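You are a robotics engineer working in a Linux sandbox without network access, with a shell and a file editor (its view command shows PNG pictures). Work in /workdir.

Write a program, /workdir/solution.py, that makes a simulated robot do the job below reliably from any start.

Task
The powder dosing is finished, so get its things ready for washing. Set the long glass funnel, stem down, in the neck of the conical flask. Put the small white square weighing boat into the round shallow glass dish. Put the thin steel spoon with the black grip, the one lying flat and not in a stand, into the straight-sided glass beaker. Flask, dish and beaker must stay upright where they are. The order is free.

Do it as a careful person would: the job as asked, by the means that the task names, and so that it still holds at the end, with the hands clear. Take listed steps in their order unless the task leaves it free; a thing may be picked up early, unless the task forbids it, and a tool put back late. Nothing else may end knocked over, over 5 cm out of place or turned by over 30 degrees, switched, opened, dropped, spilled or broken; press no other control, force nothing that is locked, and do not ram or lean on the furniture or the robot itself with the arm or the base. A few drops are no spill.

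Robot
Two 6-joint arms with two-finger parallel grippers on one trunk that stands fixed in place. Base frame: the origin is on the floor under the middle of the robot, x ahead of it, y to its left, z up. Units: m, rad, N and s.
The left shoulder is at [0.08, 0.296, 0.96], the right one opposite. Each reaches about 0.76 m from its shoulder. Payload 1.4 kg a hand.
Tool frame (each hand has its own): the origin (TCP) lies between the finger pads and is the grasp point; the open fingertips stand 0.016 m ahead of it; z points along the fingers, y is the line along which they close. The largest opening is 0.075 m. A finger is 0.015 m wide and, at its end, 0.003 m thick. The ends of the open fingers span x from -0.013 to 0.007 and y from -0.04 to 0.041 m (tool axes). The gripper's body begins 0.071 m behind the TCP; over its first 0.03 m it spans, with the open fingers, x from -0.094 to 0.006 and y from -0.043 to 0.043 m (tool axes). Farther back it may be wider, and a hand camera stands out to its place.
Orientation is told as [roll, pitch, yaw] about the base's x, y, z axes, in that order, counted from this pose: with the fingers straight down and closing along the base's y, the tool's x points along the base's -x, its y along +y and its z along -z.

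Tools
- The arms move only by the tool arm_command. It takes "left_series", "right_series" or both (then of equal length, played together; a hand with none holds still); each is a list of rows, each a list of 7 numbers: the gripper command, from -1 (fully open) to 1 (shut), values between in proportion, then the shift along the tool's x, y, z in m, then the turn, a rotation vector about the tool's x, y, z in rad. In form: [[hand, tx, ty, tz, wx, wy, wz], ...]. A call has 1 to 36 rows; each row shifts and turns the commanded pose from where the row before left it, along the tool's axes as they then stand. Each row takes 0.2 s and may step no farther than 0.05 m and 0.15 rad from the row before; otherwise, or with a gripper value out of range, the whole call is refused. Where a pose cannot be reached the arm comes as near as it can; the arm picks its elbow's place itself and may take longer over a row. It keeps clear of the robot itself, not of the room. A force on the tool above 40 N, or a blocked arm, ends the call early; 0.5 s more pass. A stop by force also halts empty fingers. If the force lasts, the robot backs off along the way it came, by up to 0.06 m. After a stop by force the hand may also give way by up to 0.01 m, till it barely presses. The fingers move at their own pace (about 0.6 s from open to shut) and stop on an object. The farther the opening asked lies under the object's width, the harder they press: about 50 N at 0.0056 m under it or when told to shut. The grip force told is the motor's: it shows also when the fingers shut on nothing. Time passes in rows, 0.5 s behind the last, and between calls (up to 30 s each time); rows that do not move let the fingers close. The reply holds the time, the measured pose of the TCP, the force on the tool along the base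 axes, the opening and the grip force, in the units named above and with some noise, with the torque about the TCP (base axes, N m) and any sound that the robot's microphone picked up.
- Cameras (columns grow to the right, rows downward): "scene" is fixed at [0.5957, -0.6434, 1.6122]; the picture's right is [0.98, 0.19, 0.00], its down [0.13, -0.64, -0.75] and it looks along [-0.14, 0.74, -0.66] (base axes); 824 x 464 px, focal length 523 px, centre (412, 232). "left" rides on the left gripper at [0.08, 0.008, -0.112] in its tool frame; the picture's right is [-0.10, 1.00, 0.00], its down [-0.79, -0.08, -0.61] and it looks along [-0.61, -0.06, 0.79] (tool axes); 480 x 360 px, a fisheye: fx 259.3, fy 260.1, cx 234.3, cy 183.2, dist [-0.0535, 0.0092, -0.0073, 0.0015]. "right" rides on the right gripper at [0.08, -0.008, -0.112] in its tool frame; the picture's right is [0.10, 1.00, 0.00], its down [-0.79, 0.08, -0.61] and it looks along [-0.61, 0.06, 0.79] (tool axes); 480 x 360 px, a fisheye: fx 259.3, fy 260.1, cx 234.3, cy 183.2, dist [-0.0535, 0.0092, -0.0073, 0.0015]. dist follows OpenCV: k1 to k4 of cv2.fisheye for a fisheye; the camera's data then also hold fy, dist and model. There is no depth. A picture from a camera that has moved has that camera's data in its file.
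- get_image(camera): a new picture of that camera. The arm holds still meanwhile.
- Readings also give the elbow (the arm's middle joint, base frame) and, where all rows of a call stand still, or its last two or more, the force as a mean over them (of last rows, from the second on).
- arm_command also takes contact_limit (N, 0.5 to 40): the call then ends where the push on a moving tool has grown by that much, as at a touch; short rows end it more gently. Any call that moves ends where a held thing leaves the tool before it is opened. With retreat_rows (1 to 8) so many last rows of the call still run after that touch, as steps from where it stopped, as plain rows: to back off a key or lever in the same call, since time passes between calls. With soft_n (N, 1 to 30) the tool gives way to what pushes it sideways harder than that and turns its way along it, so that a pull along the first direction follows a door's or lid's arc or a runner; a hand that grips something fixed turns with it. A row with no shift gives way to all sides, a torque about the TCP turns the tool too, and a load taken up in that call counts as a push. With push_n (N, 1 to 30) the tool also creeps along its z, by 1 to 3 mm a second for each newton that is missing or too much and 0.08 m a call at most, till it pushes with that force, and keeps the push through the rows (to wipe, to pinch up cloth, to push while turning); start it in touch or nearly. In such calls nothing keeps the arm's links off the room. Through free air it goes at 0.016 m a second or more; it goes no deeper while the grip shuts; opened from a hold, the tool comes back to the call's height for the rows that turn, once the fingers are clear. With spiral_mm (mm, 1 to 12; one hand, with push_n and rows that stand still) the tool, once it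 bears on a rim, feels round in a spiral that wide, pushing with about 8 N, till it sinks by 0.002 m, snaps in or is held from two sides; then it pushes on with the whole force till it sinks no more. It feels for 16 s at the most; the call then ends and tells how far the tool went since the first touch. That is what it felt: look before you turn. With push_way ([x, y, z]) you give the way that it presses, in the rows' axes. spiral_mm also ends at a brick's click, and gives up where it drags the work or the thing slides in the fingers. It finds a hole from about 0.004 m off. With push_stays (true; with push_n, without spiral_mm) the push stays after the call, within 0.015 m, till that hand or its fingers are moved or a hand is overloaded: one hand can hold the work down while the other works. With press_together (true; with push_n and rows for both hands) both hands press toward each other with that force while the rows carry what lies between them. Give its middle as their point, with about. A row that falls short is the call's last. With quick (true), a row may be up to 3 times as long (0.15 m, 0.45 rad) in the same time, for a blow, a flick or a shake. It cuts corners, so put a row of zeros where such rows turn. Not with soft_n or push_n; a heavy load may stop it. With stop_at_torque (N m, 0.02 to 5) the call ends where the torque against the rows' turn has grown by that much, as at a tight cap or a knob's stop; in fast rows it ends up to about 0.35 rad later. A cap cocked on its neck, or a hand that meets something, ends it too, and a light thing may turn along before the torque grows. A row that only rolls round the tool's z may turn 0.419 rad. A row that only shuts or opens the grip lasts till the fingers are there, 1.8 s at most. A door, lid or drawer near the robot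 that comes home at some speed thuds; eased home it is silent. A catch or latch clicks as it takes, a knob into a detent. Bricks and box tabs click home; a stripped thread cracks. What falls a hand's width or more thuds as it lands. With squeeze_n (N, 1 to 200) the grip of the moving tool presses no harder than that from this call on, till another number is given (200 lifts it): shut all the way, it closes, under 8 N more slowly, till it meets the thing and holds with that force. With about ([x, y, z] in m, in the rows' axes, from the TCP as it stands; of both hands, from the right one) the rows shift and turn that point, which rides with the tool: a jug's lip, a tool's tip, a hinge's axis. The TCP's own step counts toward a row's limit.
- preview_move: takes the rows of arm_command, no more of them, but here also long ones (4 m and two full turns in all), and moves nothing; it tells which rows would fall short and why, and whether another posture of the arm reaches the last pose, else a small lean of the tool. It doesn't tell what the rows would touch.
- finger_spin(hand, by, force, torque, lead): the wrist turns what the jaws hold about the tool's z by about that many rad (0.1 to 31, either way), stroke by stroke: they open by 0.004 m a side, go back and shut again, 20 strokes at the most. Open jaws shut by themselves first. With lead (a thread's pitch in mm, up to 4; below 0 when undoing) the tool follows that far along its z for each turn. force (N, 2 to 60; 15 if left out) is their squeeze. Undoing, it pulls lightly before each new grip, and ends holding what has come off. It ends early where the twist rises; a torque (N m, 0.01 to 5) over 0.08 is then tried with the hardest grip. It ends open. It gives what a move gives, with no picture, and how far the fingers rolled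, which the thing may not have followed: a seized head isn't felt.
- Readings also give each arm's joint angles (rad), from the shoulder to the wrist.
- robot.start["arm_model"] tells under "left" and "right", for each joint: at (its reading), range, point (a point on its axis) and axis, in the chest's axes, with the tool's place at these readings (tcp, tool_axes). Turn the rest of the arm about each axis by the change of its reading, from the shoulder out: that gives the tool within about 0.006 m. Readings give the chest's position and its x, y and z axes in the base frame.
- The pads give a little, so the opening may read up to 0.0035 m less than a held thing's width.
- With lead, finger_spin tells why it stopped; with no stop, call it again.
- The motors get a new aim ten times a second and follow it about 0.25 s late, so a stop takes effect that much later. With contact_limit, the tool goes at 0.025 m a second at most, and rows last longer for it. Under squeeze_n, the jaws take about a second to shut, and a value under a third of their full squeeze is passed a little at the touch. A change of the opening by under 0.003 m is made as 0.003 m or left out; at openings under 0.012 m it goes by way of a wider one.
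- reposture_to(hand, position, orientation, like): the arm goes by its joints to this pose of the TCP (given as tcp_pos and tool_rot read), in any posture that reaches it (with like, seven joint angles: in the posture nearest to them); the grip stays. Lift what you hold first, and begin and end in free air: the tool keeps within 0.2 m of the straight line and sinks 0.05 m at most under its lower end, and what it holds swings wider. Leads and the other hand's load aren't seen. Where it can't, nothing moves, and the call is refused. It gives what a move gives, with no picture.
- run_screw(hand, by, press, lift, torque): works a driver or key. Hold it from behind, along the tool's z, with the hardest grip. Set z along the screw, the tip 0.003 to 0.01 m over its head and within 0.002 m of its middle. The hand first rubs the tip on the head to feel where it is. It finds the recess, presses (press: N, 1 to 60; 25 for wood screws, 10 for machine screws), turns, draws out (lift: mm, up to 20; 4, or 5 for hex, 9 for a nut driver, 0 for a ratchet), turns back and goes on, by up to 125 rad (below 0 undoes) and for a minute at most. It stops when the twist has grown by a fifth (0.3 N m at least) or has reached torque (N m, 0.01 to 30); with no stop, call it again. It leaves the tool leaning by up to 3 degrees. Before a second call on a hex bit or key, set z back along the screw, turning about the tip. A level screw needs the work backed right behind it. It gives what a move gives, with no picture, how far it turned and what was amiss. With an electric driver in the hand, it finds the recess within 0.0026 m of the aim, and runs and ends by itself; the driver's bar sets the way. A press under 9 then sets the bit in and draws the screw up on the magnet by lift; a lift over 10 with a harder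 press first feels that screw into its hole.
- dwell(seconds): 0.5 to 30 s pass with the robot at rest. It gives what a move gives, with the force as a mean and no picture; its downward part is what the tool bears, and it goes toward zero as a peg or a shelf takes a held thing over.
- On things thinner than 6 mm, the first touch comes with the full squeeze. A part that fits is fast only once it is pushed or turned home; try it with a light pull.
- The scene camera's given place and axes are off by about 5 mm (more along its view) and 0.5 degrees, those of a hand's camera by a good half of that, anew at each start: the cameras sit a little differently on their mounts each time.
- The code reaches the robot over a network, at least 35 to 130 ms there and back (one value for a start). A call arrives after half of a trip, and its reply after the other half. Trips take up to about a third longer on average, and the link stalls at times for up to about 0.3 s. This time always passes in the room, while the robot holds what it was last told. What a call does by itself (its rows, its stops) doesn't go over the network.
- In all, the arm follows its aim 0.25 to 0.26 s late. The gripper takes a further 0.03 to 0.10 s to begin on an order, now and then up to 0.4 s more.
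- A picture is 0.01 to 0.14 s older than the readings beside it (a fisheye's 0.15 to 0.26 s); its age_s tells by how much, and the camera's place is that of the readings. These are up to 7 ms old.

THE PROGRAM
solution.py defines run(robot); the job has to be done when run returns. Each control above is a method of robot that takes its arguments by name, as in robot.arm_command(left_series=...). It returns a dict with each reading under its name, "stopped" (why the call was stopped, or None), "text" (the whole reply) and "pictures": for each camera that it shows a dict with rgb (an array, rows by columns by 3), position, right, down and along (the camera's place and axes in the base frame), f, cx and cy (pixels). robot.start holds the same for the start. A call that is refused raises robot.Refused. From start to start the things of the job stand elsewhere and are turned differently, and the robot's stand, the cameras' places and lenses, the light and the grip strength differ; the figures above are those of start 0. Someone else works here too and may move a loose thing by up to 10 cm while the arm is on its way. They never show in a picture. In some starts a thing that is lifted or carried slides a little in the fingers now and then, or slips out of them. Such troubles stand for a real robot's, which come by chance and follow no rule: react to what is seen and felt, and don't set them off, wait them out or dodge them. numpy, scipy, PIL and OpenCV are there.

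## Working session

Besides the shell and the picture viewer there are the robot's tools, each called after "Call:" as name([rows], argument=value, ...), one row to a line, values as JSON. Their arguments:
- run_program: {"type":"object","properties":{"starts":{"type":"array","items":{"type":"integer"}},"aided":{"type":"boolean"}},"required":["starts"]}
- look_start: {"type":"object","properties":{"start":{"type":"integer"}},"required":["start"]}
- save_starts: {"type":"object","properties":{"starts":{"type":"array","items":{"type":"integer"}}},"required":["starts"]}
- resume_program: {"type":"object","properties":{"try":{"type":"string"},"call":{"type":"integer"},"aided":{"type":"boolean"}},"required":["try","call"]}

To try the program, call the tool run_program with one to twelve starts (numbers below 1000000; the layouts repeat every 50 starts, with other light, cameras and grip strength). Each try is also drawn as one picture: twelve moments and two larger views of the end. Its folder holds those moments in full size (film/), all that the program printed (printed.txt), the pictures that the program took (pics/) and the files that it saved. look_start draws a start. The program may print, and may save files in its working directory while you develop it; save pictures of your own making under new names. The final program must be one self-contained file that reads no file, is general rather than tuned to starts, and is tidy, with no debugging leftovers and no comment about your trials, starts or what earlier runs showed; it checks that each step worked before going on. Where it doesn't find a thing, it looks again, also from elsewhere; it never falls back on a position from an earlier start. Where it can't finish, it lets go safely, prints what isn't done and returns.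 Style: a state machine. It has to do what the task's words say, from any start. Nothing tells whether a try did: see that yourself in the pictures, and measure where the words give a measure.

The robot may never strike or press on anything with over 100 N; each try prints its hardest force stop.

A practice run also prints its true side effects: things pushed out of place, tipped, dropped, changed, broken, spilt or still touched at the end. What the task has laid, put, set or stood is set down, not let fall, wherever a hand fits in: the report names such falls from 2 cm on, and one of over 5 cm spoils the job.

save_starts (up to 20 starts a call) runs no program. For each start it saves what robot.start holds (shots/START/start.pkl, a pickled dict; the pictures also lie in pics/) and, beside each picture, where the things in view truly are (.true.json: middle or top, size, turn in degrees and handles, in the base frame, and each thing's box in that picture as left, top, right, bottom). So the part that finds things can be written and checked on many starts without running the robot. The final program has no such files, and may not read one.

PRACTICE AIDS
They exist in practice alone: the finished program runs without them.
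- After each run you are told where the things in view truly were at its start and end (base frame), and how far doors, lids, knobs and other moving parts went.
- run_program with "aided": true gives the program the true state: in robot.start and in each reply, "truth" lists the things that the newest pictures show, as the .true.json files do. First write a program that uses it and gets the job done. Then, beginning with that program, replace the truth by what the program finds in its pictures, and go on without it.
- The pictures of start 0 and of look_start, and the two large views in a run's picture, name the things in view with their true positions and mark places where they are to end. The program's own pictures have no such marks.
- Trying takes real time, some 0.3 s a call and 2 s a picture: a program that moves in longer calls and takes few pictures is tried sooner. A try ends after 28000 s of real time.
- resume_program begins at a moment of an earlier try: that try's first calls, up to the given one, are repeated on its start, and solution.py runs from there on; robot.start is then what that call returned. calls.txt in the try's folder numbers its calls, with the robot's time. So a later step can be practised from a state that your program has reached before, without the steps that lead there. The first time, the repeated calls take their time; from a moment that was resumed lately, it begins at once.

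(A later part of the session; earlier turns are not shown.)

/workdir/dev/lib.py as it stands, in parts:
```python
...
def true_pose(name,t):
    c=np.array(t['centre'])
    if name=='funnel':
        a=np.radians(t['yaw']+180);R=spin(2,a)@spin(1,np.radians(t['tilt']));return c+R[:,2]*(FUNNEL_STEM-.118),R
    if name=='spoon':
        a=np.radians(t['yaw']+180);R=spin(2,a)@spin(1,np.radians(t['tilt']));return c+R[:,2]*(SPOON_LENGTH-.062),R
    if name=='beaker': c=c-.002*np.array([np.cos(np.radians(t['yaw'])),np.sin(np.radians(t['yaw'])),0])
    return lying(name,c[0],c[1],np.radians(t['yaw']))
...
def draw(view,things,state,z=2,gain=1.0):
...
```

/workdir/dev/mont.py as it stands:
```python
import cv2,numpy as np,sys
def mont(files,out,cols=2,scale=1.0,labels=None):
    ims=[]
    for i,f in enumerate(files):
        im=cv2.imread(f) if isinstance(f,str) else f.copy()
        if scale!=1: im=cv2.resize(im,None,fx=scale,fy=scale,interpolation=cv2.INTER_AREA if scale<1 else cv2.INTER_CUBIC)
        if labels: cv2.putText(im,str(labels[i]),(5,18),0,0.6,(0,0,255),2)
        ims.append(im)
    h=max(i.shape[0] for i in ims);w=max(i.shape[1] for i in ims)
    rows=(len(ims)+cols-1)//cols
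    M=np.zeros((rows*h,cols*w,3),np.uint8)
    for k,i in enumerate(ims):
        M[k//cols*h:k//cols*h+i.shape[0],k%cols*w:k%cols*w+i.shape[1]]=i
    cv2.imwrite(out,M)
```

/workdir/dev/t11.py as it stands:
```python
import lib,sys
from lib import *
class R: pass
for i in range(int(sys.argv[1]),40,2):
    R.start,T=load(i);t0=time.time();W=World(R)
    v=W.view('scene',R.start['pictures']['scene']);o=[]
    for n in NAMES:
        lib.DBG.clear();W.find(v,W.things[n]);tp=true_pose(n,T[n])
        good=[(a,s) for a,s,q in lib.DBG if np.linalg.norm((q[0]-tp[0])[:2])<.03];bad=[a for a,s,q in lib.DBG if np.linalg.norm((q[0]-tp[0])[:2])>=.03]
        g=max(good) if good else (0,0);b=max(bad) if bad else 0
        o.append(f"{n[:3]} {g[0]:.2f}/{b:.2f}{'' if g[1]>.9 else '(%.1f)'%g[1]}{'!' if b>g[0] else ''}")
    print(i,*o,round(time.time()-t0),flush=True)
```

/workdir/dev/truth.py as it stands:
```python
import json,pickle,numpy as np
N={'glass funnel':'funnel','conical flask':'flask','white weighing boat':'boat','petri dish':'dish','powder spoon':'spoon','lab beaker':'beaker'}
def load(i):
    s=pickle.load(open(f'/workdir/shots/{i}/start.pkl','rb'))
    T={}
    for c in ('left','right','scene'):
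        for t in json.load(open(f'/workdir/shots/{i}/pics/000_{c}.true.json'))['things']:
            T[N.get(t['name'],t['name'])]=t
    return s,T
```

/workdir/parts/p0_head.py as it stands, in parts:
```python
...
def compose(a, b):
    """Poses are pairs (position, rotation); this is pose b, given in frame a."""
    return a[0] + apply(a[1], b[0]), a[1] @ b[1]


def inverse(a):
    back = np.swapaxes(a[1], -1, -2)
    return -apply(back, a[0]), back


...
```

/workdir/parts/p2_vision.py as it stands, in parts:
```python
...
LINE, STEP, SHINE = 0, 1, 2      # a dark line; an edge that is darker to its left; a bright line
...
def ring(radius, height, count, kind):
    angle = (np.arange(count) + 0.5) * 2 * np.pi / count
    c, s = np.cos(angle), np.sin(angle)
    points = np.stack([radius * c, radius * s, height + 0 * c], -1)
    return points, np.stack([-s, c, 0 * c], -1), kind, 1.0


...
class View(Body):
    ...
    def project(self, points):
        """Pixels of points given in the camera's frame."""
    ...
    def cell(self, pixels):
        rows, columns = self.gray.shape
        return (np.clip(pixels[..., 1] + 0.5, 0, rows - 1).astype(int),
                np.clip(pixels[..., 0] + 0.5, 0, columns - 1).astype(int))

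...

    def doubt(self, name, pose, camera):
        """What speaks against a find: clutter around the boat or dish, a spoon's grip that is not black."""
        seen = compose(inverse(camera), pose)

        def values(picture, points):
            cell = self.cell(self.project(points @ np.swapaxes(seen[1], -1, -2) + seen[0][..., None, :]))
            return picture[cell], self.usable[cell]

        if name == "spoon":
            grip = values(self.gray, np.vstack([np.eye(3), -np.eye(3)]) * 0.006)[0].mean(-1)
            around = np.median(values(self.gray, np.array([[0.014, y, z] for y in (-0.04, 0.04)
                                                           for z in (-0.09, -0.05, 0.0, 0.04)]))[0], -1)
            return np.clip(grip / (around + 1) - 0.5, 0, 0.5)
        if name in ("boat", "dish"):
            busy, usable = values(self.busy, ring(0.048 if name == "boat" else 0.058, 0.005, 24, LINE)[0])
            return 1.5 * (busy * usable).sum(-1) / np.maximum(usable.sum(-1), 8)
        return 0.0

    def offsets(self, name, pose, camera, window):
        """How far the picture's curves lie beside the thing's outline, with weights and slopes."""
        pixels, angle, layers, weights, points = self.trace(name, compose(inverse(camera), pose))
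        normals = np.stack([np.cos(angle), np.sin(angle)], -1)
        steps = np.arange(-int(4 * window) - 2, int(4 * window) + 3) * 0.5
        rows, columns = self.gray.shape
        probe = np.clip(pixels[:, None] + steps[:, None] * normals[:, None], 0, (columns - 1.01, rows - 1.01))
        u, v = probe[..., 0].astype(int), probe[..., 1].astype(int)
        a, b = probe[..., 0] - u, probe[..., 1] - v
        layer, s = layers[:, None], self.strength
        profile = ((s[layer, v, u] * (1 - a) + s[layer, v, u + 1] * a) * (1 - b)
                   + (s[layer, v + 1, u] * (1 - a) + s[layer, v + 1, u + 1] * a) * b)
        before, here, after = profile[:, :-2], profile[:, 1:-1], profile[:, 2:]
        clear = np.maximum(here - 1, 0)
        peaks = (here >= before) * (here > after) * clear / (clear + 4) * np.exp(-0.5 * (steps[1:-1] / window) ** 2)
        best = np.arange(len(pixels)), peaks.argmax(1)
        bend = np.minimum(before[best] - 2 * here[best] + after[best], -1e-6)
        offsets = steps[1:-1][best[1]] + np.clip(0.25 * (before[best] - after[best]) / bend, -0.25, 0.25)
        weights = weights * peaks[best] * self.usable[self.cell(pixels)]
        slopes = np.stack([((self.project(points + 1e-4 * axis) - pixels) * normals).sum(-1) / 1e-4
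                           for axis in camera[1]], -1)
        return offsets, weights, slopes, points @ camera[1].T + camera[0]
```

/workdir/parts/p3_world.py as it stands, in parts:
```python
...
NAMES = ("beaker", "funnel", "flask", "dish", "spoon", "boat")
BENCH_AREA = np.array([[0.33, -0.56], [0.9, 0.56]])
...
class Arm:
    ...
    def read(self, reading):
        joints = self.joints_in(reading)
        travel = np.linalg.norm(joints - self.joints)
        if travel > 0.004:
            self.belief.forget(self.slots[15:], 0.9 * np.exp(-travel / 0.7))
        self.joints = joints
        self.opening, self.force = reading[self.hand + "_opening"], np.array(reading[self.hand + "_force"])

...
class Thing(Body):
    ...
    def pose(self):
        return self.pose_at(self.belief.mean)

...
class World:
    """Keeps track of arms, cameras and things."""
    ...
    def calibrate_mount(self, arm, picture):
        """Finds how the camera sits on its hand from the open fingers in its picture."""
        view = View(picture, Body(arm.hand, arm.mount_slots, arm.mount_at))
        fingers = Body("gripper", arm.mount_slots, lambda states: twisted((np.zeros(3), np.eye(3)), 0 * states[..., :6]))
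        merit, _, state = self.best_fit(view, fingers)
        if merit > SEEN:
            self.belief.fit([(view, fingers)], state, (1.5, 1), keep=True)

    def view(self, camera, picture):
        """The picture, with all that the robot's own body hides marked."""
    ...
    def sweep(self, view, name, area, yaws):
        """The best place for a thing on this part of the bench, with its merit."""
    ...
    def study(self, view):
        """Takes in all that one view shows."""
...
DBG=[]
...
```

View /workdir/dev/z.png

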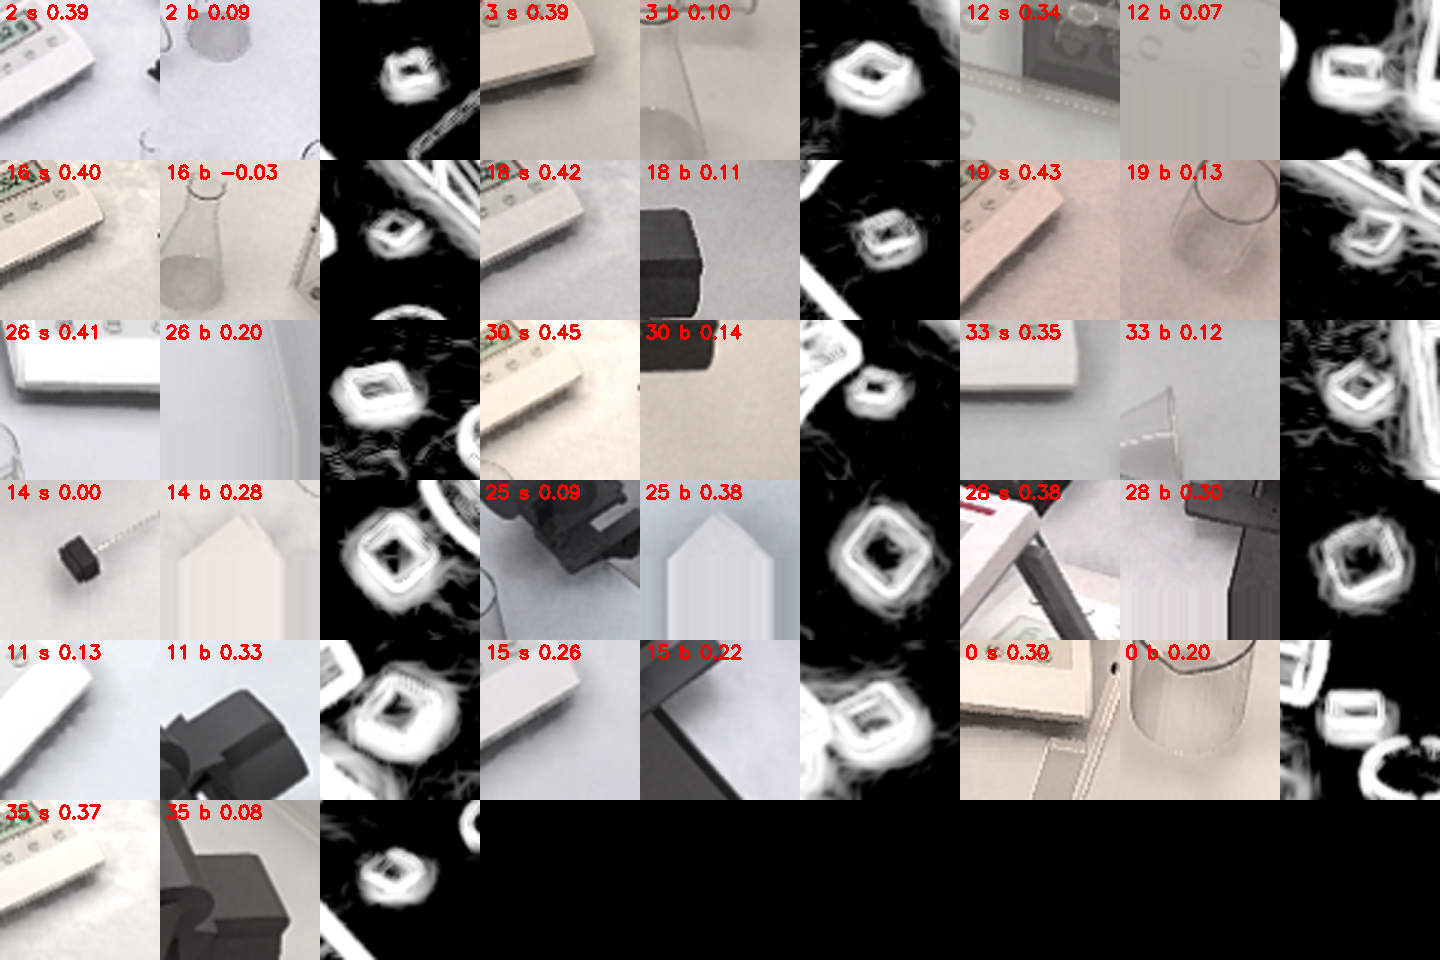

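```bash
cd /workdir; python - <<'E'
s=open('parts/p2_vision.py').read()
a=s.index('    def doubt(self');b=s.index('    def offsets(self')
s=s[:a]+'''    def doubt(self, name, pose, camera):
        """What speaks against a find: a grip that is not black, no plain bench round a boat or dish."""
        seen = compose(inverse(camera), pose)

        def cells(points):
            return self.cell(self.project(points @ np.swapaxes(seen[1], -1, -2) + seen[0][..., None, :]))

        if name == "spoon":
            grip = self.gray[cells(np.vstack([np.eye(3), -np.eye(3)]) * 0.006)].mean(-1)
            bench = self.gray[cells(np.array(list(itertools.product([0.014], (-0.04, 0.04), (-0.08, -0.04, 0, 0.04)))))]
            return np.clip(1.5 * (grip / (np.median(bench, -1) + 1) - 0.35), 0, 0.5)
        if name not in ("boat", "dish"):
            return 0.0
        halo = 9 * np.linalg.norm(seen[0], axis=-1)[..., None, None] / self.focal[0]
        around = cells(ring(1, 0, 20, LINE)[0] * ((0.031 if name == "boat" else 0.044) + halo) + 0.005 * UP)
        inside = self.gray[cells(ring(0.008, 0.005, 4, LINE)[0])].mean(-1)
        unlike = np.abs(np.log((np.median(self.gray[around], -1) + 1) / (inside + 1)))
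        clutter = np.sort(np.where(self.usable[around], self.busy[around], 0.15), -1)[..., :14].mean(-1)
        return 1.5 * clutter + np.clip(2 * (unlike - 0.12), 0, 0.5)

'''+s[b:]
open('parts/p2_vision.py','w').write(s)
E
cd dev; export OMP_NUM_THREADS=1; python t11.py 0 > a0.txt 2>&1 & python t11.py 1 > a1.txt 2>&1; wait; sort -n a0.txt a1.txt | cut -d' ' -f1,8-
```

```text
0 dis 0.60/0.23 spo 0.57/0.31 boa 0.46/0.28 4
1 dis 0.64/0.21 spo 0.57/0.30 boa 0.46/0.00 4
2 dis 0.67/0.13 spo 0.59/0.17 boa 0.34/0.12 4
3 dis 0.52/0.19 spo 0.57/0.41 boa 0.43/0.00 3
4 dis 0.69/0.13 spo 0.57/0.35 boa 0.60/0.06 3
5 dis 0.67/0.15 spo 0.57/0.00 boa 0.56/0.12 3
6 dis 0.64/0.20 spo 0.51/0.24 boa 0.60/0.29 3
7 dis 0.59/0.15 spo 0.57/0.34 boa 0.52/0.31 3
8 dis 0.61/0.10 spo 0.53/0.24 boa 0.35/0.21 3
9 dis 0.67/0.15 spo 0.58/0.19 boa 0.46/0.00 4
10 dis 0.68/0.13 spo 0.57/0.00 boa 0.53/0.23 4
11 dis 0.61/0.14 spo 0.51/0.00 boa 0.47/0.23(0.9) 4
12 dis 0.65/0.12 spo 0.58/0.19 boa 0.24/0.18 4
13 dis 0.62/0.05 spo 0.53/0.00 boa 0.41/0.20 4
14 dis 0.68/0.11 spo 0.52/0.14 boa 0.54/0.31 4
15 dis 0.65/0.16 spo 0.55/0.00 boa 0.25/0.20 4
16 dis 0.67/0.14 spo 0.63/0.40 boa 0.35/0.00 4
17 dis 0.69/0.16 spo 0.58/0.30(0.9) boa 0.63/0.00 4
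18 dis 0.67/0.17 spo 0.62/0.32 boa 0.37/0.00 4
19 dis 0.69/0.13 spo 0.56/0.00 boa 0.28/0.22 4
20 dis 0.64/0.17 spo 0.58/0.25 boa 0.46/0.21 4
21 dis 0.66/0.14 spo 0.55/0.00 boa 0.52/0.00 4
22 dis 0.68/0.12 spo 0.58/0.33 boa 0.36/0.00 4
23 dis 0.66/0.13 spo 0.57/0.30 boa 0.51/0.00 3
24 dis 0.64/0.18 spo 0.56/0.34 boa 0.00/0.12(0.0)! 4
25 dis 0.69/0.14 spo 0.53/0.15 boa 0.62/0.23 4
26 dis 0.51/0.14(0.8) spo 0.60/0.39 boa 0.38/0.27 3
27 dis 0.64/0.15 spo 0.57/0.27 boa 0.60/0.17 4
28 dis 0.70/0.12 spo 0.58/0.19 boa 0.56/0.04 4
29 dis 0.55/0.22 spo 0.57/0.41 boa 0.36/0.00 4
30 dis 0.56/0.14 spo 0.60/0.23 boa 0.28/0.00 4
31 dis 0.70/0.15 spo 0.57/0.33 boa 0.52/0.16 4
32 dis 0.63/0.20 spo 0.59/0.36 boa 0.42/0.14 4
33 dis 0.68/0.15 spo 0.60/0.29 boa 0.21/0.26! 4
34 dis 0.65/0.17 spo 0.58/0.21 boa 0.42/0.00 4
35 dis 0.68/0.16 spo 0.59/0.21 boa 0.43/0.00 4
36 dis 0.65/0.18 spo 0.57/0.40(0.9) boa 0.49/0.00 4
37 dis 0.63/0.15 spo 0.59/0.33 boa 0.41/0.00 3
38 dis 0.69/0.12 spo 0.60/0.34 boa 0.43/0.00 4
39 dis 0.66/0.14 spo 0.58/0.26 boa 0.58/0.00 4
```

```bash
cd /workdir; sed -i 's/^FOUND = .*/FOUND = {"beaker": 0.37, "funnel": 0.34, "flask": 0.34, "dish": 0.36, "spoon": 0.45, "boat": 0.34}/' parts/p3_world.py
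cd dev; cat > t13.py <<'E'
import lib,sys
from lib import *
class R: pass
log=[]
lib.NOTE=lambda v,t,m,s: log.append(f'{t.name[:3]} {m:.2f}'+('' if s>.9 else f'({s:.1f})'))
i=int(sys.argv[1]);R.start,T=load(i);W=World(R);L=pickle.load(open(f'../runs/004_start{i}/log.pkl','rb'))
for h,a in W.arms.items(): W.calibrate_mount(a,R.start['pictures'][h])
W.study(W.view('scene',R.start['pictures']['scene']));print(*log);ims=[]
for k,x in enumerate(L):
    log.clear();t0=time.time()
    for a in W.arms.values(): a.read(x['r'])
    v=W.view(x['cam'],x['pictures'][x['cam']]);W.study(v);t1=time.time()-t0;o=[]
    if k in(1,3,4,14,15,17): ims.append(draw(v,[t for t in W.things.values() if t.known],W.belief.mean,1))
    if k%3==0:
      for n in NAMES:
        lib.DBG.clear();W.sweep(v,n,BENCH_AREA,np.arange(0,90,15)*DEG if n=='boat' else np.array([-5,0,5])*DEG);tp=true_pose(n,T[n])
        good=[a for a,s,q in lib.DBG if np.linalg.norm((q[0]-tp[0])[:2])<.03];bad=[a for a,s,q in lib.DBG if np.linalg.norm((q[0]-tp[0])[:2])>=.03]
        o.append(f"{n[:3]} {max(good+[0]):.2f}/{max(bad+[0]):.2f}")
    print(k,x['cam'][0],*log,'%.1fs'%t1,'|',*o)
for n,t in W.things.items(): print(n,((t.pose()[0]-true_pose(n,T[n])[0])*1000).round(1),end=' ')
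mont(ims,f'z{i}.png',cols=3)
E
export OMP_NUM_THREADS=1; python t13.py 0 > a0.txt 2>&1 & python t13.py 8 > a1.txt 2>&1; wait; cat a0.txt; echo; cat a1.txt
```

```text
bea 0.52(-1.0) bea 0.53 fun 0.61(-1.0) fun 0.62 fla 0.59(-1.0) fla 0.59 dis 0.60(-1.0) dis 0.60 spo 0.57(-1.0) spo 0.57 boa 0.46(-1.0) boa 0.49
0 s bea 0.52 fun 0.60 fla 0.58 dis 0.59 spo 0.56 boa 0.49 0.8s | bea 0.51/0.28 fun 0.60/0.24 fla 0.58/0.25 dis 0.56/0.30 spo 0.56/0.34 boa 0.48/0.28
1 l bea 0.38(0.4) fun 0.48(0.8) fla 0.36 dis 0.62 spo 0.57 boa 0.59 0.5s |
2 l fun 0.52 fla 0.36 dis 0.64 spo 0.58(0.8) boa 0.66(0.6) 0.5s |
3 l bea 0.41 fun 0.44 fla 0.41 dis 0.64 spo 0.59 0.4s | bea 0.42/0.20 fun 0.43/0.19 fla 0.41/0.23 dis 0.59/0.08 spo 0.59/0.28 boa 0.00/0.17
4 l bea 0.40(0.8) fun 0.51(0.9) fla 0.51 spo 0.59 0.4s |
5 l bea 0.46 fun 0.53(0.6) fla 0.56 spo 0.60(0.8) 0.4s |
6 l bea 0.46 fun 0.46(0.7) fla 0.49 dis 0.70(0.4) spo 0.61(0.8) 0.4s | bea 0.46/0.19 fun 0.44/0.16 fla 0.50/0.18 dis 0.21/0.12 spo 0.61/0.21 boa 0.00/0.24
7 l bea 0.45 fun 0.49(0.6) fla 0.47 spo 0.61 0.4s |
8 l bea 0.55(0.4) fun 0.51(0.6) fla 0.40 spo 0.63(0.7) 0.4s |
9 l bea 0.41 fun 0.51 fla 0.29 spo 0.64 0.4s | bea 0.42/0.21 fun 0.51/0.15 fla 0.31/0.24 dis 0.00/0.15 spo 0.64/0.41 boa 0.00/0.23
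10 l fun 0.47(0.9) dis 0.65 boa 0.61(0.5) 0.4s |
11 l bea 0.40(0.4) fun 0.49(0.8) fla 0.39(0.9) dis 0.62 spo 0.59 boa 0.60 0.5s |
12 r bea 0.49(0.8) fun 0.51 fla 0.47(0.7) dis 0.53(0.4) spo 0.56 0.4s | bea 0.49/0.19 fun 0.51/0.18 fla 0.42/0.14 dis 0.11/0.14 spo 0.56/0.36 boa 0.00/0.12
13 r bea 0.49 fun 0.50 fla 0.38 spo 0.57 0.4s |
14 r bea 0.53 fun 0.52(0.8) fla 0.38 dis 0.53 spo 0.55 boa 0.30 0.4s |
15 r bea 0.53(0.8) fun 0.54 fla 0.46(0.7) dis 0.60 spo 0.57(0.8) boa 0.33 0.4s | bea 0.53/0.13 fun 0.54/0.21 fla 0.44/0.17 dis 0.59/0.21 spo 0.58/0.33 boa 0.33/0.14
16 r fun 0.57(0.8) fla 0.54 dis 0.66 boa 0.37 0.4s |
17 r bea 0.53 fun 0.58(0.9) fla 0.44 dis 0.65 spo 0.66(0.3) boa 0.27(0.3) 0.5s |
18 r fun 0.54 fla 0.40 dis 0.52 boa 0.25 0.4s | bea 0.00/0.18 fun 0.54/0.20 fla 0.40/0.16 dis 0.49/0.12 spo 0.00/0.32 boa 0.28/0.14
19 r fun 0.54(0.8) fla 0.41 0.3s |
20 r bea 0.61(0.7) fun 0.43 fla 0.38 dis 0.40 spo 0.61 boa 0.18 boa 0.18 0.7s |
21 r bea 0.53 fla 0.42(0.6) spo 0.56(0.8) 0.4s | bea 0.53/0.16 fun 0.00/0.21 fla 0.37/0.14 dis 0.00/0.10 spo 0.56/0.28 boa 0.00/0.21
22 r bea 0.47(0.8) fun 0.51 fla 0.50(0.6) spo 0.56 0.4s |
beaker [-4.7  2.7  0. ] funnel [-6.2 -1.5  0.3] flask [-6.  -1.4  0. ] dish [-6.1 -1.1  0. ] spoon [-5.4 -2.2  0. ] boat [-6.5 -0.8  0. ] 
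bea 0.41(-1.0) bea 0.41 fun 0.50(-1.0) fun 0.49 fla 0.53(-1.0) fla 0.52 dis 0.61(-1.0) dis 0.61 spo 0.53(-1.0) spo 0.53 boa 0.35(-1.0) boa 0.37
0 s bea 0.41 fun 0.51 fla 0.52 dis 0.62 spo 0.53 boa 0.37 0.7s | bea 0.41/0.29 fun 0.51/0.23 fla 0.53/0.21 dis 0.62/0.21 spo 0.53/0.29 boa 0.36/0.23
1 l bea 0.27 fun 0.47 fla 0.31 dis 0.59 spo 0.53(0.6) boa 0.49 0.5s |
2 l bea 0.37(0.7) fun 0.49 fla 0.27 dis 0.64(0.4) boa 0.57 0.4s |
3 l bea 0.32 fun 0.43 fla 0.45(0.5) spo 0.55 boa 0.59 0.5s | bea 0.34/0.00 fun 0.44/0.20 fla 0.33/0.25 dis 0.00/0.15 spo 0.55/0.29 boa 0.59/0.00
4 l bea 0.33(0.8) fun 0.46(0.7) fla 0.44 spo 0.55 0.5s |
5 l bea 0.42 fla 0.45 spo 0.57(0.7) 0.4s |
6 l bea 0.39 fun 0.53(0.5) fla 0.47 spo 0.58(0.6) boa 0.56(0.5) 0.4s | bea 0.40/0.23 fun 0.00/0.22 fla 0.46/0.23 dis 0.00/0.23 spo 0.45/0.30 boa 0.00/0.23
7 l bea 0.38 fun 0.50(0.5) fla 0.39 spo 0.58 0.4s |
8 l bea 0.44 fun 0.49(0.3) fla 0.40 0.3s |
9 l bea 0.38 fun 0.48 fla 0.35 spo 0.62 0.4s | bea 0.37/0.00 fun 0.47/0.25 fla 0.38/0.26 dis 0.00/0.16 spo 0.62/0.31 boa 0.00/0.19
10 l boa 0.57 0.3s |
11 l bea 0.28 fun 0.46 fla 0.29 dis 0.59 spo 0.55(0.5) boa 0.52 0.4s |
12 r bea 0.31(0.6) fun 0.48 fla 0.50(0.7) spo 0.51 boa 0.23 0.4s | bea 0.28/0.19 fun 0.49/0.15 fla 0.44/0.22 dis 0.00/0.19 spo 0.51/0.33 boa 0.00/0.12
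13 r bea 0.42 fun 0.53(0.9) fla 0.40 spo 0.54(0.9) boa 0.44(0.3) 0.4s |
14 r bea 0.40 fun 0.52 fla 0.38 dis 0.58 spo 0.55(0.8) boa 0.32 0.4s |
15 r bea 0.44 fun 0.54 fla 0.53 dis 0.61 boa 0.35 0.4s | bea 0.44/0.24 fun 0.54/0.20 fla 0.53/0.20 dis 0.58/0.25 spo 0.00/0.33 boa 0.19/0.25
16 r bea 0.56(0.3) fun 0.56(0.5) fla 0.56(0.8) dis 0.66 boa 0.42 0.4s |
17 r bea 0.50 fun 0.60(0.7) fla 0.53 dis 0.64(0.5) boa 0.39 0.4s |
18 r bea 0.56(0.3) fun 0.59 fla 0.45(0.9) dis 0.59 boa 0.32 0.4s | bea 0.00/0.17 fun 0.59/0.18 fla 0.45/0.27 dis 0.57/0.16 spo 0.00/0.33 boa 0.25/0.12
19 r bea 0.57(0.5) fun 0.58(0.7) fla 0.37(0.9) boa 0.38(0.5) 0.4s |
20 r bea 0.47(0.9) fun 0.47 fla 0.42 dis 0.43 boa 0.29 0.4s |
21 r bea 0.44 fla 0.41 spo 0.52(0.7) 0.4s | bea 0.44/0.10 fun 0.00/0.21 fla 0.40/0.16 dis 0.00/0.30 spo 0.51/0.33 boa 0.00/0.15
22 r bea 0.31(0.6) fun 0.49 fla 0.51(0.6) spo 0.52 boa 0.31 0.4s |
beaker [ 7.8 -7.8  0. ] funnel [ 5.6 -5.6  0.3] flask [ 4.7 -6.5  0. ] dish [ 7.7 -4.5  0. ] spoon [ 4.3 -6.4  0. ] boat [ 7.7 -4.9  0. ] 
```

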